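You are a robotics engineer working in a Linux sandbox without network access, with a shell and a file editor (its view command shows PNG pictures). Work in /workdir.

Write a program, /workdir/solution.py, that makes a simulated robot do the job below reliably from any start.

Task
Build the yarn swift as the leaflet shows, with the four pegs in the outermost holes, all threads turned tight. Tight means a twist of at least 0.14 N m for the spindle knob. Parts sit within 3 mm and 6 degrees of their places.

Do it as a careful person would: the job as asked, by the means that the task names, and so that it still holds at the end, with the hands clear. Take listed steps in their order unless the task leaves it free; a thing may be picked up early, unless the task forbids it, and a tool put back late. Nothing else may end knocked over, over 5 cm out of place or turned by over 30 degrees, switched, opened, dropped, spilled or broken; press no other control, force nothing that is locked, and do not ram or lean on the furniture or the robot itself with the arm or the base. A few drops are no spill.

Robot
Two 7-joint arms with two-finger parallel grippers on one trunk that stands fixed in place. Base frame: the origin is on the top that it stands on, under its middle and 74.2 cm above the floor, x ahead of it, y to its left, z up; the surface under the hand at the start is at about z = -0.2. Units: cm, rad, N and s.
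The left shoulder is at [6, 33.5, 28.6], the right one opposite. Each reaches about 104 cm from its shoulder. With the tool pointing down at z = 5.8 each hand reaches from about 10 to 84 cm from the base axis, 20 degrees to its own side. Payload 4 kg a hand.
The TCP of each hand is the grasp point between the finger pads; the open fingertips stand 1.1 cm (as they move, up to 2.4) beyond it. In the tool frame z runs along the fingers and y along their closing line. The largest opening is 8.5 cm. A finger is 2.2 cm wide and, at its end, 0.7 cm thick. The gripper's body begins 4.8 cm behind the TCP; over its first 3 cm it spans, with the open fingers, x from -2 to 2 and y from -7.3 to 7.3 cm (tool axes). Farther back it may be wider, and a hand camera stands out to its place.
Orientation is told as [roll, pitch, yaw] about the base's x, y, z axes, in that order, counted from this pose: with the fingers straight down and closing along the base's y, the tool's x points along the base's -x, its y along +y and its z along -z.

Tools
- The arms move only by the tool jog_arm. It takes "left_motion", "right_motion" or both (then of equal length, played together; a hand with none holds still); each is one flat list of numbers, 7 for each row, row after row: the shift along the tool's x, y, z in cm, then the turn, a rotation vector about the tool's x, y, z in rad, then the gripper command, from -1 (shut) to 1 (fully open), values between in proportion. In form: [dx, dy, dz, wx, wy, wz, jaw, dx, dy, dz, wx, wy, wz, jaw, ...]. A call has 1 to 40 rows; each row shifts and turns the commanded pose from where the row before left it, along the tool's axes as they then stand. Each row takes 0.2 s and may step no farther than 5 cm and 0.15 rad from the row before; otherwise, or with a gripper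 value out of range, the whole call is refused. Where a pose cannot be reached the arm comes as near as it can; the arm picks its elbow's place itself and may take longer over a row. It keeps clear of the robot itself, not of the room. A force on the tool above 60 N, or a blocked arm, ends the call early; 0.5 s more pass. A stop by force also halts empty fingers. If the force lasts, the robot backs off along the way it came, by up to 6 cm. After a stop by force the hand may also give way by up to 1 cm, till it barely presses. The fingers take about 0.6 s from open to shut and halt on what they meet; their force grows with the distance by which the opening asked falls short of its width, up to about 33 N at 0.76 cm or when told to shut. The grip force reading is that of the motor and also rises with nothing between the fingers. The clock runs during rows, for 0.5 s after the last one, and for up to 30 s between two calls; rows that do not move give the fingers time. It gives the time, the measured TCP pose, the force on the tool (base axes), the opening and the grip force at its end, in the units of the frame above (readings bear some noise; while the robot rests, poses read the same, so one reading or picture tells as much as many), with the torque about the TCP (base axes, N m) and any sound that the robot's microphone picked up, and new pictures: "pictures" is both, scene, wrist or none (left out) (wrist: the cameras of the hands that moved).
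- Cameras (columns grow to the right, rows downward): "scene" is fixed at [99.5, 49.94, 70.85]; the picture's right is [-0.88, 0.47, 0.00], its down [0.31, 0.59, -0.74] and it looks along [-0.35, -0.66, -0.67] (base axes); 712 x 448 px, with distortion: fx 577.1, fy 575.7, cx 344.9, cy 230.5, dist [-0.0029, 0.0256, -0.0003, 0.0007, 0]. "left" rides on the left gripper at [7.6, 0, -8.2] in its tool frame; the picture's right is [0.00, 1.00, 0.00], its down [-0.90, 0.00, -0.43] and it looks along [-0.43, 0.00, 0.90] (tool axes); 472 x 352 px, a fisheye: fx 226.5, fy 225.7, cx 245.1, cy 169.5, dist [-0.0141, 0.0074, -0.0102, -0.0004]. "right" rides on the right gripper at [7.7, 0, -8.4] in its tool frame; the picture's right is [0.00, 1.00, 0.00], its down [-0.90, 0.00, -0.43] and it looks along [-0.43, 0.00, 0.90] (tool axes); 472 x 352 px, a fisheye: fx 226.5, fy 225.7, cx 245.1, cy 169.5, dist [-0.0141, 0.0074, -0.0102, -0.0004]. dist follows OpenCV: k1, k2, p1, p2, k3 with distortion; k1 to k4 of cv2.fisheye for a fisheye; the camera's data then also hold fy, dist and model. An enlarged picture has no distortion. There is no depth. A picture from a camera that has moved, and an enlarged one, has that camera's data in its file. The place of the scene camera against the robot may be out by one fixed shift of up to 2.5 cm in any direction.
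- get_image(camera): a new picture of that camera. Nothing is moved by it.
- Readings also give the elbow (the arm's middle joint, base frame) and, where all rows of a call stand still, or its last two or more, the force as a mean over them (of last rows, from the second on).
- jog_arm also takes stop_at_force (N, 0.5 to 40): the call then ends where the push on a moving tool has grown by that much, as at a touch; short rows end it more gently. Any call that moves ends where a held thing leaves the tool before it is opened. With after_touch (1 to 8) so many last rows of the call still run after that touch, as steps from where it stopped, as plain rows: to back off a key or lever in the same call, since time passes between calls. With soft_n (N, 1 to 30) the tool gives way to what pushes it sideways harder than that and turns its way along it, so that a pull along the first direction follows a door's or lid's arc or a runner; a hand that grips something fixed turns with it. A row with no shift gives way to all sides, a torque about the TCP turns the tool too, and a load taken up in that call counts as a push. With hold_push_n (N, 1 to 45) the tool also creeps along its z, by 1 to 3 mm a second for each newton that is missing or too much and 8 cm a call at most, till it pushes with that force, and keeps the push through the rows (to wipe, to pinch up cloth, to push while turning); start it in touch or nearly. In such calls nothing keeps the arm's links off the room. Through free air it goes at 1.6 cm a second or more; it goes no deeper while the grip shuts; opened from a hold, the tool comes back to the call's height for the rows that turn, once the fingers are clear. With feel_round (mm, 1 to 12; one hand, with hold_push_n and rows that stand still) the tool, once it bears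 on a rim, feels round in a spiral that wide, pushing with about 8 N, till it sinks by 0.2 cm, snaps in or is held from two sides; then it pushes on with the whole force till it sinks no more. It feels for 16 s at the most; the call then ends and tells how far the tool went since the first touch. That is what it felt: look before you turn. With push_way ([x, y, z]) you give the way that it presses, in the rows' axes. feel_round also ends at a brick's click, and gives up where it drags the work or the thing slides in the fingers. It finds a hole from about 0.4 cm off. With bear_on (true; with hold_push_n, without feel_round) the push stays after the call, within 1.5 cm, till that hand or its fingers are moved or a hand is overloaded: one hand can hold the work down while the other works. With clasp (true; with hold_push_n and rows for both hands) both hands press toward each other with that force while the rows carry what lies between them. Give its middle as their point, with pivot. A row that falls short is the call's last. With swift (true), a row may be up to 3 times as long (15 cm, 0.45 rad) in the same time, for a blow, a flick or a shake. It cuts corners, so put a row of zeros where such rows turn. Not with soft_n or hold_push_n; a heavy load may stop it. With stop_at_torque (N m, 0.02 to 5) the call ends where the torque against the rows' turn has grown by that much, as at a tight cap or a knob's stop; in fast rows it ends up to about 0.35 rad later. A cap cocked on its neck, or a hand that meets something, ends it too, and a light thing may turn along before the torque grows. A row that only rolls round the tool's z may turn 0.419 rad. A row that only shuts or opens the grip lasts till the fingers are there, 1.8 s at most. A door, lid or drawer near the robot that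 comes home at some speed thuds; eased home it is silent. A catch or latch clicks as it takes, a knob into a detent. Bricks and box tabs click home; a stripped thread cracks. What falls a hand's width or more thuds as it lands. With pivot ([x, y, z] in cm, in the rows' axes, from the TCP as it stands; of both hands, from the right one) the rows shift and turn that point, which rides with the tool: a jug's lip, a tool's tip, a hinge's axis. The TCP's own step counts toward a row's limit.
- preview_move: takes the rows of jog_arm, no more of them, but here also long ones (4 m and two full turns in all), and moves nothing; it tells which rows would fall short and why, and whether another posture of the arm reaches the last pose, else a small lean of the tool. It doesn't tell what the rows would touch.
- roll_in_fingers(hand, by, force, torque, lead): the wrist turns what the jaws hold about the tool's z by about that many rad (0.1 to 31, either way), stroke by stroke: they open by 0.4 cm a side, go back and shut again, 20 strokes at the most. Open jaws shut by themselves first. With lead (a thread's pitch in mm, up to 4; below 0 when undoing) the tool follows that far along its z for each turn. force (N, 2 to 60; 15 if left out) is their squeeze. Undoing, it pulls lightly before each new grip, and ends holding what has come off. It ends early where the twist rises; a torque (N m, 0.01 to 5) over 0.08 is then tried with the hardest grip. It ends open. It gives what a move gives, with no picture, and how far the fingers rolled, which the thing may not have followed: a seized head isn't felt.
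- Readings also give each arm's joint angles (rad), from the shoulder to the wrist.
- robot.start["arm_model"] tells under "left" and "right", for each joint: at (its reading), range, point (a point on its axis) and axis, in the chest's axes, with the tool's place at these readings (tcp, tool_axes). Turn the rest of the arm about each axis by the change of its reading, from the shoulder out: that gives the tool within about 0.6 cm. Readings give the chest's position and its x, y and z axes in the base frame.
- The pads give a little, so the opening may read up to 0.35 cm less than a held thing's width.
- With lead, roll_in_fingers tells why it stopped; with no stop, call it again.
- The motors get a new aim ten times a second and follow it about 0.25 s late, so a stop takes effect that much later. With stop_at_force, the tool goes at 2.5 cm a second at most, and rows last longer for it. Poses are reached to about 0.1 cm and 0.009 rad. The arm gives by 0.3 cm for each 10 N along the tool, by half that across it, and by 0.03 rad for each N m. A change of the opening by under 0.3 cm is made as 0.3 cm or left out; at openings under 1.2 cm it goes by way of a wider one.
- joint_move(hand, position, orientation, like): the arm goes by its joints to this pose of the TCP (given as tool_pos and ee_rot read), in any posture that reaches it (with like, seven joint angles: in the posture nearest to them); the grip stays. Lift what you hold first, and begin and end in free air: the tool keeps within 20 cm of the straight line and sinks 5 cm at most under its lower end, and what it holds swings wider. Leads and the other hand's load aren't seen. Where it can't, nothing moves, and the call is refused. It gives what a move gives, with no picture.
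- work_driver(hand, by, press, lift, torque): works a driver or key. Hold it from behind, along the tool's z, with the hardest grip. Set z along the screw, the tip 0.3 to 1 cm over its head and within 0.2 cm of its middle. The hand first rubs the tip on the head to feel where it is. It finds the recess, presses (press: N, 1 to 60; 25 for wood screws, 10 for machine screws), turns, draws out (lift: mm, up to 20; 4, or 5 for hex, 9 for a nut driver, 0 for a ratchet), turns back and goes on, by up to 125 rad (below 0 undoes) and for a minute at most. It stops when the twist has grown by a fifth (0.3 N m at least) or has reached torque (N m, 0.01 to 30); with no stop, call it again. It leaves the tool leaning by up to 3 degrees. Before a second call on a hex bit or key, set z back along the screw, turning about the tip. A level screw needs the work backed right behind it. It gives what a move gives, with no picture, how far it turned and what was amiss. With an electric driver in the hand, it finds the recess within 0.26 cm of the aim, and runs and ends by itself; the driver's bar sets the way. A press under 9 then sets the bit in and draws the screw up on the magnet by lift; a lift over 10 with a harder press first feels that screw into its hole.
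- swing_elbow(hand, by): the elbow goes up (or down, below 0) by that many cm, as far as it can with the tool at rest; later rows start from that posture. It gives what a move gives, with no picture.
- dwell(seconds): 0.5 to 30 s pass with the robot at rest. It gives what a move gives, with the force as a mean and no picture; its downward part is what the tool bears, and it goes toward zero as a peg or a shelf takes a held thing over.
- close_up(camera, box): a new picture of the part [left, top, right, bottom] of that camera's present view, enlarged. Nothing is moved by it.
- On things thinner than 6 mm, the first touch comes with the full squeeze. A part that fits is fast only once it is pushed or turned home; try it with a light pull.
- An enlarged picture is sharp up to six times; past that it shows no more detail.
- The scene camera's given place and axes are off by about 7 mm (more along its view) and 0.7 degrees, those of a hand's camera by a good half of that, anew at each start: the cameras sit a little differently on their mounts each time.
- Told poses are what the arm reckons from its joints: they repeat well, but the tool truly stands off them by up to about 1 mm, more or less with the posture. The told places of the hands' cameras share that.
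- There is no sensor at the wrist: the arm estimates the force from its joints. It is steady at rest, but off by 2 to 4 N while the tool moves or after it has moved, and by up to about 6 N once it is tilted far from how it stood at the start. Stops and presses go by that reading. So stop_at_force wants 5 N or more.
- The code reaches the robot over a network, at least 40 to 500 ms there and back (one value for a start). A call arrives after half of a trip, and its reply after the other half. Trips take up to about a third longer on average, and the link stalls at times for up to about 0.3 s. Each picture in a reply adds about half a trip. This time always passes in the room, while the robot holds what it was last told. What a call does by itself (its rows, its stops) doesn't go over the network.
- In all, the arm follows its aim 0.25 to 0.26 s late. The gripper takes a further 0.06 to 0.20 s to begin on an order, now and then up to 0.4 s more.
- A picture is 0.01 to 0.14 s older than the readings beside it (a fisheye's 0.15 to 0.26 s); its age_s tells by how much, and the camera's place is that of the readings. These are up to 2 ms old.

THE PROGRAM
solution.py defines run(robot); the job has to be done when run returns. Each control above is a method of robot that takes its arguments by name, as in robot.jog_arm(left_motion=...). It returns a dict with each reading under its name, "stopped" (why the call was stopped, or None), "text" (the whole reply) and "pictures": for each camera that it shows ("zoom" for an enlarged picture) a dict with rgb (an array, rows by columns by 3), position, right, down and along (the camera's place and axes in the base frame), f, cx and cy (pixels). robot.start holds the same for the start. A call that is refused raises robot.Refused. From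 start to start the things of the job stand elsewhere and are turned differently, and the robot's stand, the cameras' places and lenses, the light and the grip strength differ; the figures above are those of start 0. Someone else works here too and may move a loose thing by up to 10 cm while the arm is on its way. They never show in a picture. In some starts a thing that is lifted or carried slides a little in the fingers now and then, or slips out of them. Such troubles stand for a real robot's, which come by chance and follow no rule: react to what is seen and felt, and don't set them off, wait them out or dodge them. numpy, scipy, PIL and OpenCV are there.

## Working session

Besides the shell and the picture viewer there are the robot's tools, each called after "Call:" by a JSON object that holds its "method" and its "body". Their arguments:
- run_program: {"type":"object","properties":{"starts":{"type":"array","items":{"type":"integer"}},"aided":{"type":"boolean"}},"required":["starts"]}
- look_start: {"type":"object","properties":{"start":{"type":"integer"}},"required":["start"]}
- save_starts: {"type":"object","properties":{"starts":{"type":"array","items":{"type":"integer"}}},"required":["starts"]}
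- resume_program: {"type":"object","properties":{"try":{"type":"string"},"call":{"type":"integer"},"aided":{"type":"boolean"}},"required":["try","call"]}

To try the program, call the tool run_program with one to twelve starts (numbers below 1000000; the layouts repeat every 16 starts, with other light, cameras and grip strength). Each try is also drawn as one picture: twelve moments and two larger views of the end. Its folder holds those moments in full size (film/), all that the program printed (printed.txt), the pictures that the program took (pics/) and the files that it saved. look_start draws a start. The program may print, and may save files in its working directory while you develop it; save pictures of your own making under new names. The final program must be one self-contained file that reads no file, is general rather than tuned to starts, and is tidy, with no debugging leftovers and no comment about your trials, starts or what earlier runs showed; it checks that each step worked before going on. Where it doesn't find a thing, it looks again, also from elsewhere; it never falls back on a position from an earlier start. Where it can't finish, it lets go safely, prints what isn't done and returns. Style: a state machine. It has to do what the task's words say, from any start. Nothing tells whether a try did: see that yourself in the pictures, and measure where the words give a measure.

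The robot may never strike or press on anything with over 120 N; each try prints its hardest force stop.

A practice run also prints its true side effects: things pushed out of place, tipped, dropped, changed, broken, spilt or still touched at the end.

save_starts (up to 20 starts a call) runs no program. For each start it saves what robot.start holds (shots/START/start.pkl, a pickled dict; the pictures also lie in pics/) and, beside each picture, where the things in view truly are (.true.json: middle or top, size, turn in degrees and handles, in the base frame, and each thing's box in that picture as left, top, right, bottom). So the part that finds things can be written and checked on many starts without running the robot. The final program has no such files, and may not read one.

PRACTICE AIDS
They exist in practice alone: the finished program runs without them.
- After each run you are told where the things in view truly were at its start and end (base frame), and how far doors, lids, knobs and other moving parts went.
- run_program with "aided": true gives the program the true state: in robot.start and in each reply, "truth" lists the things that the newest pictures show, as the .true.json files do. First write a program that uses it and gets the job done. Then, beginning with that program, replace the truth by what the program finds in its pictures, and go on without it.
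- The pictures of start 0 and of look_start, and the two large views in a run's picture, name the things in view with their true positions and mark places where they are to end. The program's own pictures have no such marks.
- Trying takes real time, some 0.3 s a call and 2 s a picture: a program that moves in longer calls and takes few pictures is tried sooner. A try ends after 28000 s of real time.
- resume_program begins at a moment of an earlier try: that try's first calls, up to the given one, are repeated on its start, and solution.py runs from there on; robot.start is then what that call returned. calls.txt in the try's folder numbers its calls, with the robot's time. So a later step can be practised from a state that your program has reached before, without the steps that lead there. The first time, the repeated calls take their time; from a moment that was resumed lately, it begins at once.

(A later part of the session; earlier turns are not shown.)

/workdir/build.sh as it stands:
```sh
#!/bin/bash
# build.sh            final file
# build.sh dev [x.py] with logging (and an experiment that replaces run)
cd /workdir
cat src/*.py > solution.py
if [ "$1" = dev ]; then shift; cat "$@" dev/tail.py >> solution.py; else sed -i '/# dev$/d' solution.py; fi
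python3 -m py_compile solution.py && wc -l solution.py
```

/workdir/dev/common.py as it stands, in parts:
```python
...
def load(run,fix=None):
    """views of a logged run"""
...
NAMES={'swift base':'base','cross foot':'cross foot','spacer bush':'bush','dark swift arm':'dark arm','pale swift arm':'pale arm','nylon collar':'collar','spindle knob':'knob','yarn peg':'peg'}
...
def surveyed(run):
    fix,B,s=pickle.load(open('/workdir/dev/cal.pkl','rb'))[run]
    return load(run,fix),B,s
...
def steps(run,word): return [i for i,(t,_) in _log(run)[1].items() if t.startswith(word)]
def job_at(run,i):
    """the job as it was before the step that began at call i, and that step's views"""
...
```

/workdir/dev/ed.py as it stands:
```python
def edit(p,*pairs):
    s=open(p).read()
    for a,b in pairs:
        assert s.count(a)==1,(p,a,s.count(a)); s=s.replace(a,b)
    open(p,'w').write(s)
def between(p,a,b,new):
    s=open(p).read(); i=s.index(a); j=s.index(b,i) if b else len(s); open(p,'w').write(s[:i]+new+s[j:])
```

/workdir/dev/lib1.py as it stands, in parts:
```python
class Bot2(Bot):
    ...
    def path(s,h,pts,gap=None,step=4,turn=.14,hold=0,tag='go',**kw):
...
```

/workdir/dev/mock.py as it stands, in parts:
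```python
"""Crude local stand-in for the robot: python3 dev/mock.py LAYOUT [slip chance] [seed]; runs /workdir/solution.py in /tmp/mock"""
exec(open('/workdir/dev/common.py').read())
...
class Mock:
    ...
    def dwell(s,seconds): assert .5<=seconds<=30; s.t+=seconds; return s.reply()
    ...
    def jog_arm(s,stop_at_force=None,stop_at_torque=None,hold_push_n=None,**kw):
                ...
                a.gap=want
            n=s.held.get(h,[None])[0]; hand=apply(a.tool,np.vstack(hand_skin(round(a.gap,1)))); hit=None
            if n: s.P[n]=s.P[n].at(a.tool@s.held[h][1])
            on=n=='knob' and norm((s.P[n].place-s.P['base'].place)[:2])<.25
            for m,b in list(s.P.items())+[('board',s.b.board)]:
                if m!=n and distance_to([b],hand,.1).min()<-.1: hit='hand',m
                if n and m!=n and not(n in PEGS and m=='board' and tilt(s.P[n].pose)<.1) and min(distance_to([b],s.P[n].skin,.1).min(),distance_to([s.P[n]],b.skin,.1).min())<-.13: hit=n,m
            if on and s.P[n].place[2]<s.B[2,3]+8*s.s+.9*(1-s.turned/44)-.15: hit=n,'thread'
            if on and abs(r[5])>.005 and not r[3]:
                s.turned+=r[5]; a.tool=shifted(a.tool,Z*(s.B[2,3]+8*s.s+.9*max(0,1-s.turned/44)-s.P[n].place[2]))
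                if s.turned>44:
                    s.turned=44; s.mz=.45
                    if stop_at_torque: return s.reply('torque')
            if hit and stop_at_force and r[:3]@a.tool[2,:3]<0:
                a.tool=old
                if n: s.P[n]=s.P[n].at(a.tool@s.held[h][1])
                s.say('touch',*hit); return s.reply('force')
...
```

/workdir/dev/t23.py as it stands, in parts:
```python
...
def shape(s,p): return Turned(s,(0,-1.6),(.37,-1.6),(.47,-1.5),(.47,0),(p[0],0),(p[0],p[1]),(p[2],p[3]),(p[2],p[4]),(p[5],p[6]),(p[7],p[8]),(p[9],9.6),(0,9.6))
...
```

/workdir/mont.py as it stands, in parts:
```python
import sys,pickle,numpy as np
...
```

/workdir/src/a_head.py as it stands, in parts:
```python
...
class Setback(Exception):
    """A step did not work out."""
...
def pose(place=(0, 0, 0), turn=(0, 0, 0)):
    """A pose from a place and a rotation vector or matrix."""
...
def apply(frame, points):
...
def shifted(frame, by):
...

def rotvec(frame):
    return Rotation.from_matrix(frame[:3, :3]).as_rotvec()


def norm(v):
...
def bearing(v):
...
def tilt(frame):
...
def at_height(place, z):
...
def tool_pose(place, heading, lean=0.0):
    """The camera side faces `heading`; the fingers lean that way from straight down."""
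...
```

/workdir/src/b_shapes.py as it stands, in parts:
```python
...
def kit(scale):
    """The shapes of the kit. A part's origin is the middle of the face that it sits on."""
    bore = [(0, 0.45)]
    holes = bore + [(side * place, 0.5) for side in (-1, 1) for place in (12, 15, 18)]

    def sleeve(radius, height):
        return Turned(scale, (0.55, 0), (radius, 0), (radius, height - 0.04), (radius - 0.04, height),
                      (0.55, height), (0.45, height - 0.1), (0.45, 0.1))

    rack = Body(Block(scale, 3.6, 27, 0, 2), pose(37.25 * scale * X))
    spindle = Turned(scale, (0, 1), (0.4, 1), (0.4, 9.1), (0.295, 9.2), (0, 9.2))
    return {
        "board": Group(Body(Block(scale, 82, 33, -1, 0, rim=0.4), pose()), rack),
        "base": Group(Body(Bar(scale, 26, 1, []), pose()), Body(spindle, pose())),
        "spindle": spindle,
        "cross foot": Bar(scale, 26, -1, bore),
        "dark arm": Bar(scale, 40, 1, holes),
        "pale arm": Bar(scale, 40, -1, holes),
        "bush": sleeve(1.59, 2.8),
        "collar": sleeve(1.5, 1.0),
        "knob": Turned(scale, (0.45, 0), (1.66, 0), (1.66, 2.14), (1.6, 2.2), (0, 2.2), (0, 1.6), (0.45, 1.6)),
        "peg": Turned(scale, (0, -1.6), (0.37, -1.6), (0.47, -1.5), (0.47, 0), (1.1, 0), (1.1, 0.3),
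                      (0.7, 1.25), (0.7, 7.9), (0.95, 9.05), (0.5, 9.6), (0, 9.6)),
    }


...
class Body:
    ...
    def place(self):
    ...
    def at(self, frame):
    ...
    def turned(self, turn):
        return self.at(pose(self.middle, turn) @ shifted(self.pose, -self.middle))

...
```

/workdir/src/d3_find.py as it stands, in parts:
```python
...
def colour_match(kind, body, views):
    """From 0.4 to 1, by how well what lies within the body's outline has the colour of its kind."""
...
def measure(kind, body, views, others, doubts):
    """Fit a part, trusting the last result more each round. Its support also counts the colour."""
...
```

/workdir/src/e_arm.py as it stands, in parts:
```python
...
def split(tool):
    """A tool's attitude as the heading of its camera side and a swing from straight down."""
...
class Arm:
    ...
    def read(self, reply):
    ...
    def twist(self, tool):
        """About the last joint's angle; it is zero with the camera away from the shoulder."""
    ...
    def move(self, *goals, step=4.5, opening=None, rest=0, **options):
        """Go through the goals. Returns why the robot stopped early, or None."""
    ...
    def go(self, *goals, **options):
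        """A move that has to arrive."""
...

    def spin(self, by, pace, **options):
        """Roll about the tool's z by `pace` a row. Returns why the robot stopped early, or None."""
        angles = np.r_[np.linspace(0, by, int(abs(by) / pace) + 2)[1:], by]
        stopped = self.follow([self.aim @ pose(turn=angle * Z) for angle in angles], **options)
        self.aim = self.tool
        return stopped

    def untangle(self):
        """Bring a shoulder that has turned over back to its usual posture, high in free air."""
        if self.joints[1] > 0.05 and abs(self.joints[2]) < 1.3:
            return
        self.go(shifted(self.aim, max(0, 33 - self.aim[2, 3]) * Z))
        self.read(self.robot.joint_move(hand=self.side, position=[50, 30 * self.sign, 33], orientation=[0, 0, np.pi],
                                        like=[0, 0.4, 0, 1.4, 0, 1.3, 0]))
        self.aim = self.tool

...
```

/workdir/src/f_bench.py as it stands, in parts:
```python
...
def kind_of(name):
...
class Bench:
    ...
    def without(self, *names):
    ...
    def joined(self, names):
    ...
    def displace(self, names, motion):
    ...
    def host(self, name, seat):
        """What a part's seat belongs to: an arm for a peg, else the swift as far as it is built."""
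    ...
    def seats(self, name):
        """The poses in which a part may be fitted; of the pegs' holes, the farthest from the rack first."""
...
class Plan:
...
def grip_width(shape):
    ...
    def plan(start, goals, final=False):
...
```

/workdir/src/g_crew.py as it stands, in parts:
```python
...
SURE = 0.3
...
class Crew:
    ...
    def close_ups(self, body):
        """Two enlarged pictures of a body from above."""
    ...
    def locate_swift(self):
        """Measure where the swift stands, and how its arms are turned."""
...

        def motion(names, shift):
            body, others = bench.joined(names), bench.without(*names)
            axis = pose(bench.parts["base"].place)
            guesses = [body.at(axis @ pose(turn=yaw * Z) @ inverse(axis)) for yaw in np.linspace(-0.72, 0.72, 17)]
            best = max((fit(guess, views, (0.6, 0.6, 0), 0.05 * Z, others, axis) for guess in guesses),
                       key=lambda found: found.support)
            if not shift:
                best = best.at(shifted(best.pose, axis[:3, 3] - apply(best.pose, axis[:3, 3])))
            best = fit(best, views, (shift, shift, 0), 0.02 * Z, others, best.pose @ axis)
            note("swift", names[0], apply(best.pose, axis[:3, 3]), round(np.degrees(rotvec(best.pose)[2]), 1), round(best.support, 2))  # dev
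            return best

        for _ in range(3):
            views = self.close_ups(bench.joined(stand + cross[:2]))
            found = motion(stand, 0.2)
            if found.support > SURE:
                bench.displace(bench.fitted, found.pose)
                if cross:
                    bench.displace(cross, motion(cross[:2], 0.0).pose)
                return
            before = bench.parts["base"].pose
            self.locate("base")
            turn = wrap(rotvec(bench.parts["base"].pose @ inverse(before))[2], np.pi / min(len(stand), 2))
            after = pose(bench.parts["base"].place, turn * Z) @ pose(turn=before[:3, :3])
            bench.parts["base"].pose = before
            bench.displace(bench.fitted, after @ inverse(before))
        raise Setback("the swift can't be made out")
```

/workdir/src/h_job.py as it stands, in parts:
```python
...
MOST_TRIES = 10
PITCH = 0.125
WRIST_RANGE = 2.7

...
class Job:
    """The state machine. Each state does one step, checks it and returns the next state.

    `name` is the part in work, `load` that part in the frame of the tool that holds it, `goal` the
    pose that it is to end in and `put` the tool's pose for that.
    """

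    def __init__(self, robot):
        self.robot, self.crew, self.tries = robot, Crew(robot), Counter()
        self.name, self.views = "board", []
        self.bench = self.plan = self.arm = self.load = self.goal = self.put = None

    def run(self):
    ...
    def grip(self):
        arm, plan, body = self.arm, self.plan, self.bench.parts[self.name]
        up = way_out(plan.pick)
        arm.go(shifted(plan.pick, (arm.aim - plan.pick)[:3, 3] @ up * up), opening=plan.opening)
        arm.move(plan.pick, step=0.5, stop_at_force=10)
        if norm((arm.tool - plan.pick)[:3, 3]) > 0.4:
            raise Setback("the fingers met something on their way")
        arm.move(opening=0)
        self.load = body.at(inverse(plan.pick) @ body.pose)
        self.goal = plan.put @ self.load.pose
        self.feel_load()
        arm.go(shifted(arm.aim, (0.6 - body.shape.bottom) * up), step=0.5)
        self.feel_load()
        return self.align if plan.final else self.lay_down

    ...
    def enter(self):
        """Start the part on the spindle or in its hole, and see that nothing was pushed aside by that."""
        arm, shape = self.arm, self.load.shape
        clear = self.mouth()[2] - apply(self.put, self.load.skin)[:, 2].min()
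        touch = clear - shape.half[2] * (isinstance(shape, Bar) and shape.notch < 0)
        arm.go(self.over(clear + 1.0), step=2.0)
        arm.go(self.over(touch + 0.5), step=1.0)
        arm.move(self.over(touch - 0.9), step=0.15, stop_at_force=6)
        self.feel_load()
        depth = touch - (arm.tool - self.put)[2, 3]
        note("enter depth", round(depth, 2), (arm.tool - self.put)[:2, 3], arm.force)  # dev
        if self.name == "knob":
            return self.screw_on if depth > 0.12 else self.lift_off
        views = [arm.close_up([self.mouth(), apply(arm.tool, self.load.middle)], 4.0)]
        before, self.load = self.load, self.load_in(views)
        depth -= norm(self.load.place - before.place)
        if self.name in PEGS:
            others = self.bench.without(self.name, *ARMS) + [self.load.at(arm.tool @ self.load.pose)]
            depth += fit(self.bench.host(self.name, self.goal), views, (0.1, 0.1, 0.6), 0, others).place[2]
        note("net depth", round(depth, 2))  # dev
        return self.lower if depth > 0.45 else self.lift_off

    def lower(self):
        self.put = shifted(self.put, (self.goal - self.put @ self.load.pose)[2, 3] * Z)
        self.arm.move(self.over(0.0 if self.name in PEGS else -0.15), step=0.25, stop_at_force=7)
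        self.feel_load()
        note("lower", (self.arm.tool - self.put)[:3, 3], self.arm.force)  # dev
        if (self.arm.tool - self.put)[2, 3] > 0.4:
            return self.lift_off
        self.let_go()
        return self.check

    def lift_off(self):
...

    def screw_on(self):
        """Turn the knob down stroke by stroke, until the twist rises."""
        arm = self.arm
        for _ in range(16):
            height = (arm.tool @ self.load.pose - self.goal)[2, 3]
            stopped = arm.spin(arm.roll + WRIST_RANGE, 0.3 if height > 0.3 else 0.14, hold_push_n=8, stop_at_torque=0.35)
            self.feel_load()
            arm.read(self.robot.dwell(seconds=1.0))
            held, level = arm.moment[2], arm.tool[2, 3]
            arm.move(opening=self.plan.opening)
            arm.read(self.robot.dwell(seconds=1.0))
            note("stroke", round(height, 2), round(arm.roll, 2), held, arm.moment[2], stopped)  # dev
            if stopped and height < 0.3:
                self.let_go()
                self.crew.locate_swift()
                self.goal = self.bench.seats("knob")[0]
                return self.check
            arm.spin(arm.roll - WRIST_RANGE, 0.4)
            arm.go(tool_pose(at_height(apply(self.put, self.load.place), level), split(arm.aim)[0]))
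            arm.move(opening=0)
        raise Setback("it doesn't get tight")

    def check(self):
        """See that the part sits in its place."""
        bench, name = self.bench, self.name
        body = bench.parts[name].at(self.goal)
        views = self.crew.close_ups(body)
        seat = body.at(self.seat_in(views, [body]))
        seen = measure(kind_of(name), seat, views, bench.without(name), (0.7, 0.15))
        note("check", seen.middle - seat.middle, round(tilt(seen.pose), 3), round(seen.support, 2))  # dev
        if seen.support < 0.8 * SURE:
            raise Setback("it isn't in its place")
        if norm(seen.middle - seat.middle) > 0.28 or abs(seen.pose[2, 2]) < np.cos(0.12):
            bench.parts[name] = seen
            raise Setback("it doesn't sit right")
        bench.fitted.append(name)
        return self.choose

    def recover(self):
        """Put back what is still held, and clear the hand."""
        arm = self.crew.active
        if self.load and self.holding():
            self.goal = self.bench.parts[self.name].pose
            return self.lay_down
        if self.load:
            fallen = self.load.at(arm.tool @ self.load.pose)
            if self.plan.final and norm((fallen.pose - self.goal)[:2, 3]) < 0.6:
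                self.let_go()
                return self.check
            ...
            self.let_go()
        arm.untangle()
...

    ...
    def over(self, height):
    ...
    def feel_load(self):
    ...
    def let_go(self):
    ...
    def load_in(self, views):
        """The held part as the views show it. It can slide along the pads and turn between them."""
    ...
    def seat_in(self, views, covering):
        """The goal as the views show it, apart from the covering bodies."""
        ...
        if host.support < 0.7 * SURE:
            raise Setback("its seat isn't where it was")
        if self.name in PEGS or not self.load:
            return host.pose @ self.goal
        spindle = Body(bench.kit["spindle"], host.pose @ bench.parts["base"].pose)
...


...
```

Call:
{"method": "resume_program", "body": {"try": "020_start5", "call": 303, "aided": true}}

```text
start 5: the program crashed; ended at 1010 s after 66 calls; force stops 0; side effects: none; picture: runs/022_start5/film.png
truly, at the start (base frame, cm): cross foot middle [69.6, -15.5, 1.4], turned 90.0 degrees; spacer bush middle [70.4, 7.2, 1.8], turned -141.0 degrees; dark swift arm middle [54.5, -10.1, 1.4], turned 90.0 degrees; pale swift arm middle [47.2, -10.1, 1.4], turned 90.0 degrees; nylon collar middle [64.2, 2.0, 0.9], turned -111.0 degrees; yarn peg middle [69.2, 45.6, 6.3], turned 90.0 degrees; yarn peg middle [62.4, 45.6, 6.3], turned 90.0 degrees; yarn peg middle [55.5, 45.6, 6.3], turned 90.0 degrees; yarn peg middle [48.7, 45.6, 6.3], turned 90.0 degrees; spindle knob middle [74.4, -1.9, 1.5], turned 146.0 degrees; yarn swift leaflet middle [23.0, -2.9, 12.8], turned 79.0 degrees; swift base middle [58.9, 24.0, 4.9], turned 90.0 degrees; duster middle [41.4, 65.3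, 0.9], its own corners [[47.1, 63.3, 0.7], [46.5, 71.4, -0.5], [33.3, 58.8, -0.5], [38.5, 51.6, -0.3]], 32% lying open; yarn swift project board middle [58.9, 9.4, 0.9], turned 90.0 degrees
truly, at the end (base frame, cm): cross foot middle [59.2, 24.1, 1.4], turned -14.0 degrees; spacer bush middle [59.2, 24.1, 3.7], turned -64.0 degrees; dark swift arm middle [59.2, 24.1, 6.1], turned 122.0 degrees; pale swift arm middle [59.2, 24.1, 6.0], turned -148.0 degrees; nylon collar middle [59.2, 24.1, 7.5], turned -109.0 degrees; yarn peg middle [69.2, 45.6, 6.3], turned 90.0 degrees; yarn peg middle [62.4, 45.6, 6.3], turned 90.0 degrees; yarn peg middle [55.6, 45.6, 6.3], turned 90.0 degrees; yarn peg middle [48.8, 45.6, 6.3], turned 90.0 degrees; spindle knob middle [59.2, 24.1, 9.3], turned 150.0 degrees; swift base middle [59.2, 24.1, 4.9], turned 76.0 degrees; yarn swift project board middle [58.9, 9.4, 0.9], turned 90.0 degrees; purple band t-shirt middle [40.3, -50.1, 3.8], its own corners (two of the hem, then the upper outer ends) [[53.3, -50.2, -0.1], [39.5, -52.6, -0.4], [50.6, -37.9, -0.5], [48.2, -56.6, -0.5]], the middle of its top edge [27.4, -47.2, -0.1], 13% lying open; yarn swift leaflet middle [23.0, -2.9, 12.8], turned 79.0 degrees
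0.14 4.0 | 3.9 | 3.9 | 4.0 | 4.1 | 4.1 | 4.1 | 4.2 | 4.2 | 4.2 | 4.2 | 4.4 | 4.4 | 4.4
0.07 2.7 1.8 | 2.7 1.8 | 2.7 1.9 | 2.7 1.9 | 2.8 1.9 | 2.7 1.9 | 2.7 1.9
[85.0] [79.0] [75.0] row 6  0.4
[75.0] [77.0] [76.0] row 5  0.24
Traceback (most recent call last):
  File "solution.py", line 22, in run
    r=back(r,-1); r=jog([[0]*6+[-1]]); y=tr(r)
  File "solution.py", line 9, in back
    return jog([[0,0,(r['left_tool_pos'][2]-10.6)/n,0,0,-d/n,.1]]*n+[[0]*6+[.1]]*3)
  File "solution.py", line 2, in jog
    def jog(rows,**kw): return robot.jog_arm(left_motion=[float(x) for r in rows for x in r],**kw)
                               ~~~~~~~~~~~~~^^^^^^^^^^^^^^^^^^^^^^^^^^^^^^^^^^^^^^^^^^^^^^^^^^^^^^
Refused: row 1 steps farther than a row can; nothing moved
```

```bash
cd /workdir && cat > /tmp/e1.py <<'EOF'
import sys; sys.path.insert(0,'/workdir/dev')
from ed import *
edit('src/b_shapes.py',('''(1.1, 0), (1.1, 0.3),
                      (0.7, 1.25), (0.7, 7.9), (0.95, 9.05), (0.5, 9.6), (0, 9.6)),''','''(1.1, 0), (1.1, 0.4),
                      (0.7, 1.25), (0.7, 8.0), (1.1, 8.5), (0.95, 9.08), (0.5, 9.6), (0, 9.6)),'''))
between('src/e_arm.py','    def spin(','    def untangle(','''    def screw(self, axis, by, pace, **options):
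        """Turn clockwise about an upright axis by `pace` a row, bearing down lightly."""
        angles = np.r_[0, 0, np.arange(0, by, pace)]
        self.move(*[pose(axis, -angle * Z) @ shifted(self.aim, -axis) for angle in angles],
                  rest=1, hold_push_n=6, **options)

    def steady_torque(self):
        self.read(self.robot.dwell(seconds=1.0))
        self.aim = self.tool
        return self.moment[2]

''')
between('src/h_job.py','    def screw_on(','    def check(','''    def screw_on(self):
        """Turn the knob down stroke by stroke, until it stands up to a twist."""
        arm, axis = self.arm, apply(self.put, self.load.place)
        wound_up = tool_pose(at_height(axis, self.put[2, 3]), bearing(axis - arm.shoulder) + WRIST_RANGE)
        self.bench.parts["knob"], self.load = self.load.at(self.goal), None
        for _ in range(30):
            arm.screw(axis, arm.twist(arm.aim) + WRIST_RANGE, 0.135, stop_at_torque=0.25)
            arm.screw(axis, 0.13, 0.04)
            # The torque reading has an offset, which shows once the fingers are open.
            torque = arm.steady_torque()
            note("stroke", round(arm.twist(arm.aim), 2), round(arm.roll, 2), (arm.tool - wound_up)[:3, 3], arm.gap)  # dev
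            arm.move(opening=self.plan.opening)
            torque -= arm.steady_torque()
            note("torque", round(torque, 2))  # dev
            if torque > TIGHT:
                self.crew.locate_swift()
                self.goal = self.bench.seats("knob")[0]
                return self.check
            arm.go(wound_up)
            arm.move(opening=0)
            if arm.gap < grip_width(self.bench.kit["knob"]) - 0.6:
                raise Setback("it is no longer on the spindle")
        raise Setback("it doesn't get tight")

''')
edit('src/h_job.py',('PITCH = 0.125\nWRIST_RANGE = 2.7','TIGHT = 0.2\nWRIST_RANGE = 2.3'),
('''        self.goal = plan.put @ self.load.pose
        self.feel_load()
''','''        self.put, self.goal = plan.put, plan.put @ self.load.pose
        self.feel_load()
        if self.name == "knob" and plan.final and norm((body.pose - self.goal)[:2, 3]) < 0.5:
            self.put = shifted(self.put, at_height((body.pose - self.goal)[:3, 3], 0))
            return self.screw_on
'''),
('''if self.plan.final and norm((fallen.pose''','''if self.plan.final and self.name != "knob" and norm((fallen.pose'''))
EOF
python3 /tmp/e1.py
cat > dev/t22.py <<'EOF'
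"""in-hand fits against truth"""
exec(open('dev/common.py').read())
def note(*w): pass
for run in sys.argv[2:]:
  for i in steps(run,'align '+sys.argv[1]):
    j,V=job_at(run,i)
    if len(V)<2: continue
    l=j.load_in(V); w=V[-1].tool@l.pose; mid=apply(w,l.shape.middle)
    T=[t for t in V[-1].truth if NAMES.get(t['name'])==kind_of(j.name)]; t=min(T,key=lambda t:norm(t['centre']-mid))
    print(run[4:],i,j.name,'moved',l.place-j.load.place,round(rotvec(l.pose@inverse(j.load.pose))[1],3),'sup',round(l.support,2),'err',mid-t['centre'],'tilt',round(np.degrees(tilt(w)),1),t['tilt'],'prior err',apply(V[-1].tool,j.load.middle)-t['centre'])
EOF
python3 dev/t22.py '' 020_start14 020_start4 020_start5 | sed 's/  */ /g'
```

```text
start14 76 cross foot moved [0.079 0.029 0.14 ] -0.001 sup 0.66 err [ 0.033 -0.046 -0.134] tilt 0.4 1 prior err [-0.047 -0.018 0.006]
start14 104 bush moved [-0.114 0.026 0.07 ] 0.001 sup 0.37 err [ 0.024 -0.037 -0.161] tilt 0.5 0 prior err [ 0.109 -0. -0.056]
start14 132 dark arm moved [ 0.039 0.058 -0.157] -0.006 sup 0.53 err [ 0.038 0.047 -0.196] tilt 0.5 0 prior err [ 0.062 0.098 -0.358]
start14 141 dark arm moved [-0.031 -0.003 0.124] -0.011 sup 0.42 err [ 0.005 0.03 -0.213] tilt 0.7 0 prior err [ 0.003 0.027 -0.086]
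start14 169 pale arm moved [0.064 0.024 0.071] 0.003 sup 0.63 err [ 0.084 -0.087 -0.081] tilt 0.5 0 prior err [ 0.026 -0.117 -0.01 ]
start14 197 collar moved [-0.135 -0.009 -0.227] -0.016 sup 0.28 err [-0.002 -0.115 -0.187] tilt 1.2 0 prior err [ 0.114 -0.063 -0.414]
start14 225 knob moved [ 0.132 -0.007 -0.15 ] 0.015 sup 0.41 err [ 0.051 -0.011 0.011] tilt 0.7 0 prior err [-0.046 -0.077 -0.139]
start14 368 peg 1 moved [ 0.256 0.08 -0.41 ] 0.0 sup 0.45 err [-0.111 -0.066 0.118] tilt 0.3 0 prior err [-0.216 0.104 -0.326]
start14 396 peg 2 moved [ 0.038 0.036 -0.261] -0.004 sup 0.35 err [-0.058 -0.101 0.033] tilt 0.4 0 prior err [-0.004 -0.084 -0.225]
start14 424 peg 3 moved [-0.089 0.047 0.211] 0.003 sup 0.43 err [-0.098 -0.02 0.063] tilt 0.2 0 prior err [-0.021 -0.016 0.284]
start14 452 peg 4 moved [-0.118 0.046 0.122] 0.004 sup 0.4 err [-0.119 -0.023 0.036] tilt 0.3 0 prior err [ 0.002 -0.012 0.174]
start4 75 cross foot moved [-0.038 0.019 0.041] 0.002 sup 0.52 err [ 0.048 -0.018 -0.045] tilt 0.1 0 prior err [0.079 0.005 0.001]
start4 103 bush moved [ 0.022 0.066 -0.015] -0.005 sup 0.62 err [ 0.027 -0.023 -0.029] tilt 0.5 0 prior err [-0.045 -0.027 -0.053]
start4 167 dark arm moved [-0.105 0.007 0.413] -0.034 sup 0.58 err [-0.07 -0.02 -0.071] tilt 2.2 2 prior err [-0.055 -0.019 0.354]
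start4 177 dark arm moved [-0.001 0.046 -0.001] 0.015 sup 0.64 err [-0.122 -0.027 -0.081] tilt 0.7 1 prior err [-0.082 -0.003 -0.081]
start4 205 pale arm moved [-0.004 0.02 0.077] 0.002 sup 0.82 err [-0.081 -0.078 -0.016] tilt 0.1 0 prior err [-0.092 -0.062 0.062]
start4 233 collar moved [-0.03 0.027 0.095] 0.009 sup 0.48 err [-0.099 0.002 -0.106] tilt 0.7 0 prior err [-0.059 0.024 -0.012]
start4 288 knob moved [ 0.112 0.005 -0.044] 0.003 sup 0.46 err [-0.082 -0.088 -0.052] tilt 0.6 0 prior err [-0.186 -0.057 -0.096]
start4 364 peg 1 moved [-0.074 0.046 -0.033] 0.004 sup 0.42 err [-0.162 -0.043 -0.121] tilt 0.5 0 prior err [-0.062 -0.055 -0.143]
start4 392 peg 2 moved [-0.004 -0.027 0.095] 0.005 sup 0.43 err [-0.049 -0.021 -0.147] tilt 0.4 0 prior err [-0.05 -0.037 -0.053]
start4 401 peg 2 moved [ 0.06 -0.013 -0.052] -0.001 sup 0.46 err [-0.11 0.038 -0.053] tilt 0.3 0 prior err [-0.156 0.068 -0.114]
start4 429 peg 3 moved [-0.094 -0.012 0.109] 0.005 sup 0.41 err [-0.095 -0.057 -0.185] tilt 0.5 0 prior err [ 0.001 -0.054 -0.063]
start4 457 peg 4 moved [-0.07 0.035 0.159] 0.004 sup 0.45 err [-0.103 -0.029 -0.17 ] tilt 0.7 0 prior err [-0.045 -0.009 -0.003]
start5 74 cross foot moved [-0.011 0.03 -0.019] 0.008 sup 0.66 err [ 0.014 -0.058 -0. ] tilt 1.8 0 prior err [ 0.038 0. -0.014]
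start5 103 bush moved [ 0.168 0.016 -0.136] 0.002 sup 0.49 err [0.065 0.001 0.027] tilt 0.6 0 prior err [-0.029 -0.111 -0.132]
start5 131 dark arm moved [ 0.028 0.055 -0.106] -0.011 sup 0.69 err [-0.033 -0.061 -0.01 ] tilt 0.6 0 prior err [ 0.01 -0.017 -0.12 ]
start5 159 pale arm moved [ 0.057 0.036 -0.013] 0.003 sup 0.73 err [ 0.117 -0.023 0.115] tilt 0.2 0 prior err [ 0.053 -0.032 0.094]
start5 187 collar moved [ 0.02 0.059 -0.076] 0.002 sup 0.58 err [ 0.031 -0.041 0.06 ] tilt 0.4 0 prior err [ 0.027 0.019 -0.017]
start5 236 knob moved [ 0.226 0.046 -0.355] 0.013 sup 0.51 err [ 0.125 -0.053 0.216] tilt 0.9 0 prior err [-0.067 0.049 -0.139]
start5 326 peg 1 moved [-0.124 -0.013 0.153] 0.003 sup 0.41 err [-0.024 -0.071 0.04 ] tilt 0.2 0 prior err [ 0.086 -0.1 0.21 ]
start5 354 peg 2 moved [-0.058 0.073 0.107] 0.006 sup 0.45 err [-0.041 -0.03 0.107] tilt 0.6 0 prior err [ 0.048 -0.012 0.222]
start5 382 peg 3 moved [-0.07 0.059 0.146] 0.007 sup 0.43 err [-0.026 -0.035 0.016] tilt 0.6 0 prior err [0.053 0.02 0.171]
start5 410 peg 4 moved [-0.135 0.029 0.206] 0.004 sup 0.41 err [ 0.039 -0.08 0.096] tilt 0.3 0 prior err [ 0.148 -0.022 0.32 ]
```

```bash
cd /workdir && cat > /tmp/t.py <<'EOF'
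exec(open('dev/common.py').read())
for run in('020_start14','020_start4','020_start5'):
  for w in('check knob','check peg'):
   for i in steps(run,w):
    j,V=job_at(run,i); print(run,j.name,[(t['name'][:4],t['centre'],t['yaw'],t['tilt'],t['foot_top_z']) for t in V[-1].truth if 'swift arm' in t['name']],[(t['centre'][2],t['tilt']) for t in V[-1].truth if 'peg' in t['name']])
EOF
python3 /tmp/t.py; grep -h -E "^(host|swift)" runs/020_start14/notes.txt | tail -16
```

```text
020_start14 knob [('dark', [58.3, 1.9, 6.2], -42.0, 0, [5.2, 7.1]), ('pale', [58.3, 1.9, 6.1], 48.0, 0, [5.2, 7.1])] [(6.4, 0), (6.4, 0), (6.4, 0), (6.4, 0)]
020_start14 peg 1 [('dark', [58.3, 1.9, 6.2], -42.0, 0, [5.2, 7.1]), ('pale', [58.3, 1.9, 6.1], 48.0, 0, [5.2, 7.1])] [(6.4, 0), (6.4, 0), (6.4, 0), (10.8, 0)]
020_start14 peg 2 [('dark', [58.3, 1.9, 6.2], -42.0, 0, [5.2, 7.1]), ('pale', [58.3, 1.9, 6.1], 48.0, 0, [5.2, 7.1])] [(6.4, 0), (6.4, 0), (10.9, 0), (10.8, 0)]
020_start14 peg 3 [('dark', [58.3, 1.9, 6.2], -43.0, 0, [5.2, 7.1]), ('pale', [58.3, 1.9, 6.1], 47.0, 0, [5.2, 7.1])] [(6.4, 0), (10.9, 0), (10.9, 0), (10.8, 0)]
020_start14 peg 4 [('dark', [58.3, 1.9, 6.2], -43.0, 0, [5.2, 7.1]), ('pale', [58.3, 1.9, 6.1], 48.0, 0, [5.2, 7.1])] [(10.9, 0), (10.9, 0), (10.9, 0), (10.9, 0)]
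020_start4 knob [('dark', [55.2, 21.0, 6.2], 139.0, 0, [5.2, 7.1]), ('pale', [55.2, 21.0, 6.2], -131.0, 0, [5.2, 7.1])] [(6.4, 0), (6.4, 0), (6.4, 0), (6.4, 0)]
020_start4 peg 1 [('dark', [55.2, 21.0, 6.2], 139.0, 0, [5.2, 7.2]), ('pale', [55.2, 21.0, 6.2], -131.0, 0, [5.2, 7.1])] [(6.4, 0), (6.4, 0), (6.4, 0), (10.9, 0)]
020_start4 peg 2 [('dark', [55.2, 21.0, 6.2], 139.0, 0, [5.2, 7.2]), ('pale', [55.2, 21.0, 6.2], -131.0, 0, [5.2, 7.2])] [(6.4, 0), (6.4, 0), (10.9, 0), (10.9, 0)]
020_start4 peg 3 [('dark', [55.2, 21.0, 6.2], 139.0, 0, [5.2, 7.2]), ('pale', [55.2, 21.0, 6.2], -131.0, 0, [5.2, 7.1])] [(6.4, 0), (10.9, 0), (10.9, 0), (10.9, 0)]
020_start4 peg 4 [('dark', [55.2, 21.0, 6.2], 139.0, 0, [5.2, 7.1]), ('pale', [55.2, 21.0, 6.2], -131.0, 0, [5.2, 7.1])] [(11.0, 0), (10.9, 0), (10.9, 0), (11.0, 0)]
020_start5 knob [('dark', [59.1, 24.0, 6.1], 129.0, 0, [5.1, 7.0]), ('pale', [59.1, 24.0, 6.0], -141.0, 0, [5.1, 7.0])] [(6.3, 0), (6.3, 0), (6.3, 0), (6.3, 0)]
020_start5 peg 1 [('dark', [59.1, 24.0, 6.1], 130.0, 0, [5.1, 7.1]), ('pale', [59.1, 24.0, 6.0], -140.0, 0, [5.1, 7.0])] [(6.3, 0), (6.3, 0), (6.3, 0), (10.9, 0)]
020_start5 peg 2 [('dark', [59.1, 24.0, 6.1], 130.0, 0, [5.1, 7.1]), ('pale', [59.1, 24.0, 6.0], -140.0, 0, [5.0, 7.1])] [(6.3, 0), (6.3, 0), (10.9, 0), (10.9, 0)]
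020_start5 peg 3 [('dark', [59.1, 24.0, 6.1], 129.0, 0, [5.1, 7.1]), ('pale', [59.1, 24.0, 6.0], -141.0, 0, [5.1, 7.0])] [(6.3, 0), (10.9, 0), (10.9, 0), (10.9, 0)]
020_start5 peg 4 [('dark', [59.1, 24.0, 6.1], 129.0, 0, [5.1, 7.0]), ('pale', [59.1, 24.0, 6.0], -141.0, 0, [5.1, 7.0])] [(10.9, 0), (10.9, 0), (10.9, 0), (10.9, 0)]
host [-0.016 -0.24   0.097] [ 0.    -0.     0.007] 0.73
host [-0.017 -0.212  0.082] [0.    0.    0.007] 0.6
swift base [58.146  2.014  0.687] -0.0 0.47
swift dark arm [58.146  2.014  0.687] -0.1 0.25
host [ 0.13  -0.07   0.129] [0.    0.    0.008] 0.58
host [ 0.103 -0.054  0.19 ] [-0.    -0.     0.008] 0.55
swift base [58.135  2.011  0.687] -0.1 0.46
swift dark arm [58.135  2.011  0.687] -0.0 0.25
host [ 0.025 -0.318  0.116] [ 0.   -0.    0.01] 0.61
host [ 0.026 -0.272  0.149] [-0.     0.     0.009] 0.61
swift base [58.147  2.002  0.687] 0.0 0.47
swift dark arm [58.147  2.002  0.687] -0.1 0.26
host [-0.056 -0.127  0.107] [0.   0.   0.01] 0.65
host [-0.076 -0.108  0.123] [0.   0.   0.01] 0.79
swift base [58.127  2.01   0.687] -0.0 0.45
swift dark arm [58.127  2.01   0.687] 0.0 0.22
```

```bash
cd /workdir && cat > /tmp/e1.py <<'EOF'
import sys; sys.path.insert(0,'/workdir/dev')
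from ed import *
edit('src/h_job.py',
('''        seen = measure(kind_of(name), seat, views, bench.without(name), (0.7, 0.15))
        note("check", seen.middle - seat.middle, round(tilt(seen.pose), 3), round(seen.support, 2))  # dev
        if seen.support < 0.8 * SURE:
            raise Setback("it isn't in its place")
        if norm(seen.middle - seat.middle) > 0.28 or abs(seen.pose[2, 2]) < np.cos(0.12):
''','''        for doubt in (0.7, 0.15):
            seen = fit(seen, views, (0.05, 0.05, doubt), 0.03 * doubt * Z, bench.without(name))
        note("check", seen.middle - seat.middle, round(colour_match(kind_of(name), seen, views), 2), round(seen.support, 2))  # dev
        if seen.support * colour_match(kind_of(name), seen, views) < 0.7 * SURE:
            raise Setback("it isn't in its place")
        if seen.place[2] > seat.place[2] + 0.3:
'''),
('        seat = body.at(self.seat_in(views, [body]))','        seen = seat = body.at(self.seat_in(views, [body]))'),
('''depth += fit(self.bench.host(self.name, self.goal), views, (0.1, 0.1, 0.6), 0, others).place[2]''',
 '''depth += (fit(self.host, views, (0.1, 0.1, 0.6), 0, others).place - self.host.place)[2]'''),
('''            raise Setback("its seat isn't where it was")
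''','''            raise Setback("its seat isn't where it was")
        self.host = host
'''),
('self.load = self.goal = self.put = None','self.load = self.host = self.goal = self.put = None'),
('''`goal` the
    pose that it is to end in and `put` the tool's pose for that.''','''`host` what
    it goes onto, `goal` the pose that it is to end in and `put` the tool's pose for that.'''),
('''        self.arm.move(self.over(0.0 if self.name in PEGS else -0.15), step=0.25, stop_at_force=7)
        self.feel_load()
        note("lower", (self.arm.tool - self.put)[:3, 3], self.arm.force)  # dev
        if (self.arm.tool - self.put)[2, 3] > 0.4:
            return self.lift_off
        self.let_go()
        return self.check
''','''        for _ in range(2):
            self.arm.move(self.over(0.0 if self.name in PEGS else -0.15), step=0.25, stop_at_force=7)
            self.feel_load()
            note("lower", (self.arm.tool - self.put)[:3, 3], self.arm.force)  # dev
            if (self.arm.tool - self.put)[2, 3] < 0.4:
                self.let_go()
                return self.check
        return self.lift_off
'''))
between('src/g_crew.py','        def motion(names, shift):','            before = bench.parts','''        def motion(names):
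            body, others = bench.joined(names), bench.without(*names)
            axis = pose(bench.parts["base"].place)
            guesses = [body.at(turn_about(axis[:3, 3], yaw * Z)) for yaw in np.linspace(-0.72, 0.72, 17)]
            best = max((fit(guess, views, (0.6, 0.6, 0), 0.05 * Z, others, axis) for guess in guesses),
                       key=lambda found: found.support)
            best = fit(best, views, (0.2, 0.2, 0), 0.02 * Z, others, best.pose @ axis)
            note("swift", names[0], apply(best.pose, axis[:3, 3]), round(np.degrees(rotvec(best.pose)[2]), 1), round(best.support, 2))  # dev
            return best

        for _ in range(3):
            views = self.close_ups(bench.joined(stand + cross[:2]))
            found = motion(stand)
            if found.support > SURE:
                bench.displace(bench.fitted, found.pose)
                if cross:
                    bench.displace(cross, turn_about(bench.parts["base"].place, rotvec(motion(cross[:2]).pose)))
                return
''')
edit('src/a_head.py',('''def rotvec(frame):''','''def turn_about(point, turn):
    return pose(point, turn) @ pose(-point)


def rotvec(frame):'''))
edit('src/b_shapes.py',('pose(self.middle, turn) @ shifted(self.pose, -self.middle)','turn_about(self.middle, turn) @ self.pose'))
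edit('src/e_arm.py',('''*[pose(axis, -angle * Z) @ shifted(self.aim, -axis) for angle in angles],
                  rest=1,''','''*[turn_about(axis, -angle * Z) @ self.aim for angle in angles], rest=1,'''))
edit('dev/mock.py',("if on and abs(r[5])>.005 and not r[3]:","if on and abs(r[5])>.005 and hold_push_n:"))
EOF
python3 /tmp/e1.py
cat > dev/t23.py <<'EOF'
"""replay a step on logged replies: python3 dev/t23.py 'check' runs..."""
exec(open('dev/common.py').read())
for run in sys.argv[2:]:
  for i in steps(run,sys.argv[1]):
    j,V=job_at(run,i); N=[]
    def note(*w): N.append(' '.join(map(str,w)))
    try: out=getattr(j,sys.argv[1].split()[0])().__name__
    except Exception as e: out=repr(e)[:60]
    print(run[4:],i,j.name,'|'.join(N),'->',out)
EOF
cat dev/snap.py | head -30; python3 dev/t23.py check 020_start14 020_start4 020_start5 | sed 's/  */ /g'
```

```text
"""python3 dev/snap.py RUN...: replays a logged run with its own solution.py and saves the job's state before each step"""
import sys,pickle,os,glob,numpy as np
class Replay:
    class Refused(Exception): pass
    def __init__(s,start,log,i=0): s.start,s.all,s.log=start,log,log[:i]
    def __getattr__(s,name):
        def call(**kw):
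            e=s.all[len(s.log)]; assert e[0]==name,(len(s.log),e[0],name); s.log.append(e); return e[2]
        return call
def snapshot(j):
    b=j.bench; p=j.plan
    return b and dict(name=j.name,board=b.board.pose,scale=b.scale,parts={n:x.pose.copy() for n,x in b.parts.items()},fitted=list(b.fitted),active=j.crew.active.side,
        arms={a.side:{k:getattr(a,k) for k in('fix','aim','tool','gap','opening','roll','joints')} for a in j.crew.arms},
        plan=p and dict(vars(p),arm=p.arm.side),load=j.load and j.load.pose,goal=j.goal,put=j.put)
if __name__=='__main__':
  for run in sys.argv[1:]:
    d='/workdir/runs/'+run; g={'__name__':'__main__'}; exec(open(d+'/solution.py').read(),g); R=Replay(*pickle.load(open(d+'/log.pkl','rb'))); S={}
    g['note']=lambda *w:isinstance(w[0],str) and w[0]=='==' and S.update({w[1]:(w[2],snapshot(j))})
    j=g['Job'](R); j.run(); pickle.dump(S,open(d+'/snap.pkl','wb'))
start14 86 cross foot host [ 0.213 -0.007 -0.171] [-0. -0. 0.] 0.41|check [-0.01 0.008 0.121] 1.0 0.57 -> choose
start14 114 bush host [0.052 0.034 0.011] [-0. -0. 0.] 0.57|check [0.058 0.01 0.065] 1.0 0.6 -> choose
start14 151 dark arm host [ 0.027 -0.011 -0.002] [-0. 0. 0.001] 0.54|check [ 0.027 0.031 -0.181] 1.0 0.35 -> choose
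start14 179 pale arm host [ 0.015 -0.017 -0.236] [-0. 0. -0.001] 0.34|check [ 0.004 -0.042 0.227] 1.0 0.42 -> choose
start14 207 collar host [ 0.063 0.031 -0.098] [ 0. -0. 0.003] 0.54|check [0.025 0.03 0.006] 1.0 0.46 -> choose
start14 349 knob host [ 0.063 -0.162 -0.139] [ 0. -0. 0.008] 0.59|check [-0.062 -0.017 -0.007] 1.0 0.44 -> choose
start14 378 peg 1 host [-0.017 -0.212 0.081] [0. 0. 0.007] 0.63|check [ 0.009 -0.047 -0.032] 1.0 0.53 -> choose
start14 406 peg 2 host [ 0.103 -0.054 0.19 ] [-0. -0. 0.008] 0.56|check [-0.01 0.017 -0.057] 1.0 0.56 -> choose
start14 434 peg 3 host [ 0.026 -0.272 0.149] [-0. 0. 0.009] 0.62|check [-0.01 -0.008 -0.025] 1.0 0.61 -> choose
start14 462 peg 4 host [-0.075 -0.108 0.123] [0. 0. 0.01] 0.79|check [ 0.034 -0.038 -0.007] 1.0 0.6 -> choose
start4 85 cross foot host [0.105 0.038 0.071] [ 0. 0. -0.002] 0.49|check [-0.02 0.033 -0.041] 1.0 0.68 -> choose
start4 113 bush host [0.039 0.017 0.017] [-0. 0. -0.] 0.59|check [0.039 0.054 0.057] 1.0 0.58 -> choose
start4 187 dark arm host [-0.041 -0.057 -0.136] [-0. 0. 0.] 0.54|check [0.029 0.033 0.078] 1.0 0.44 -> choose
start4 215 pale arm host [ 0.028 0.034 -0.073] [-0. 0. 0.001] 0.43|check [-0.032 -0.037 0.089] 1.0 0.57 -> choose
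start4 243 collar host [ 0.021 0.038 -0.009] [ 0. -0. 0.003] 0.47|check [ 0.051 -0.022 -0.01 ] 1.0 0.45 -> choose
start4 346 knob host [ 0.059 -0.012 0.03 ] [-0. 0. 0.001] 0.55|check [-0.005 -0.006 0.042] 1.0 0.43 -> choose
start4 374 peg 1 host [ 0.037 -0.057 -0.132] [ 0. 0. -0.005] 0.59|check [0.032 0.03 0.038] 1.0 0.48 -> choose
start4 411 peg 2 host [-0.06 0.116 0.033] [0. 0. 0.006] 0.54|check [-0.022 -0.01 -0.026] 1.0 0.43 -> choose
start4 439 peg 3 host [ 0.136 0.051 -0.083] [0. 0. 0.003] 0.7|check [ 0.017 -0.029 -0.008] 1.0 0.44 -> choose
start4 467 peg 4 host [ 0.128 0.15 -0.098] [-0. -0. -0.001] 0.63|check [-0.003 0.015 0.045] 1.0 0.55 -> choose
start5 84 cross foot host [-0.007 0.15 0.111] [0. 0. 0.002] 0.44|check [-0.055 0.02 -0.041] 1.0 0.66 -> choose
start5 113 bush host [-0.061 -0.137 0.304] [ 0. -0. 0.001] 0.49|check [-0.012 -0.043 0.065] 1.0 0.57 -> choose
start5 141 dark arm host [-0.076 -0.022 0.15 ] [ 0. 0. -0.] 0.55|check [ 0.013 -0.101 0.027] 1.0 0.45 -> choose
start5 169 pale arm host [ 0.052 -0.042 0.133] [ 0. -0. 0.002] 0.46|check [ 0.07 -0.008 -0.005] 1.0 0.58 -> choose
start5 197 collar host [ 0.03 -0.072 0.09 ] [-0. -0. 0.002] 0.57|check [0.045 0.038 0.045] 1.0 0.61 -> choose
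start5 308 knob host [0.043 0.147 0.195] [-0. 0. -0.002] 0.58|check [-0.002 0.02 -0.013] 1.0 0.47 -> choose
start5 336 peg 1 host [-0.031 0.064 0.134] [ 0. 0. -0.01] 0.49|check [ 0.039 -0.019 0.058] 1.0 0.38 -> choose
start5 364 peg 2 host [-0.072 0.414 0.072] [ 0. -0. -0.013] 0.8|check [ 0.027 -0.057 0.008] 1.0 0.57 -> choose
start5 392 peg 3 host [0.218 0.054 0.104] [ 0. 0. -0.015] 0.81|check [ 0.024 -0.066 0.03 ] 1.0 0.58 -> choose
start5 420 peg 4 host [0.229 0.39 0.275] [-0. -0. -0.011] 0.56|check [ 0.032 -0.072 -0.032] 1.0 0.47 -> choose
```

```bash
cd /workdir && python3 - <<'EOF'
import sys; sys.path.insert(0,'/workdir/dev')
from ed import *
edit('src/h_job.py',('seen.place[2] > seat.place[2] + 0.3','seen.place[2] > max(seat.place[2], body.place[2]) + 0.3'))
EOF
./build.sh dev; export OMP_NUM_THREADS=1 OPENBLAS_NUM_THREADS=1; (python3 dev/mock.py 0 2>&1 | uniq | tail -25 > /tmp/m0.txt &  python3 dev/mock.py 1 2>&1 | tail -25 > /tmp/m1.txt; wait); cat /tmp/m0.txt /tmp/m1.txt
```

```text
1623 solution.py
  MOCK 119 laid dark arm -1.7 0.0
  MOCK 146 touch cross foot board
  MOCK 147 laid cross foot 0.0 0.0
  MOCK 184 touch cross foot board
  MOCK 223 touch bush cross foot
  MOCK 260 touch dark arm bush
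  MOCK 301 touch pale arm dark arm
  MOCK 336 touch collar pale arm
  MOCK 371 touch knob thread
  MOCK 667 laid peg 2 6.6 1.6
peg 2: it isn't in its place
  MOCK 717 touch peg 2 dark arm
peg 2: it doesn't go on in this grip
  MOCK 738 laid peg 2 -0.0 1.6
  MOCK 770 touch peg 2 dark arm
peg 2: it doesn't go on in this grip
  MOCK 781 laid peg 2 0.0 1.6
  MOCK 813 touch peg 2 dark arm
peg 2: it doesn't go on in this grip
  MOCK 816 laid peg 2 6.6 1.6
Not done: peg 2, peg 3, peg 4
real 135 cpu 134 calls 490 from 8619
0 t 818 off: {'peg 2': 16.82, 'peg 3': 13.66, 'peg 4': 10.56}
  MOCK 130 touch cross foot board
  MOCK 171 touch bush cross foot
  MOCK 217 touch dark arm bush
  MOCK 262 touch pale arm dark arm
  MOCK 304 touch collar pale arm
  MOCK 342 touch knob board
  MOCK 343 laid knob 0.0 0.0
  MOCK 379 touch knob thread
The swift is built.
real 120 cpu 119 calls 438 from 8619
1 t 752 off: {}
```

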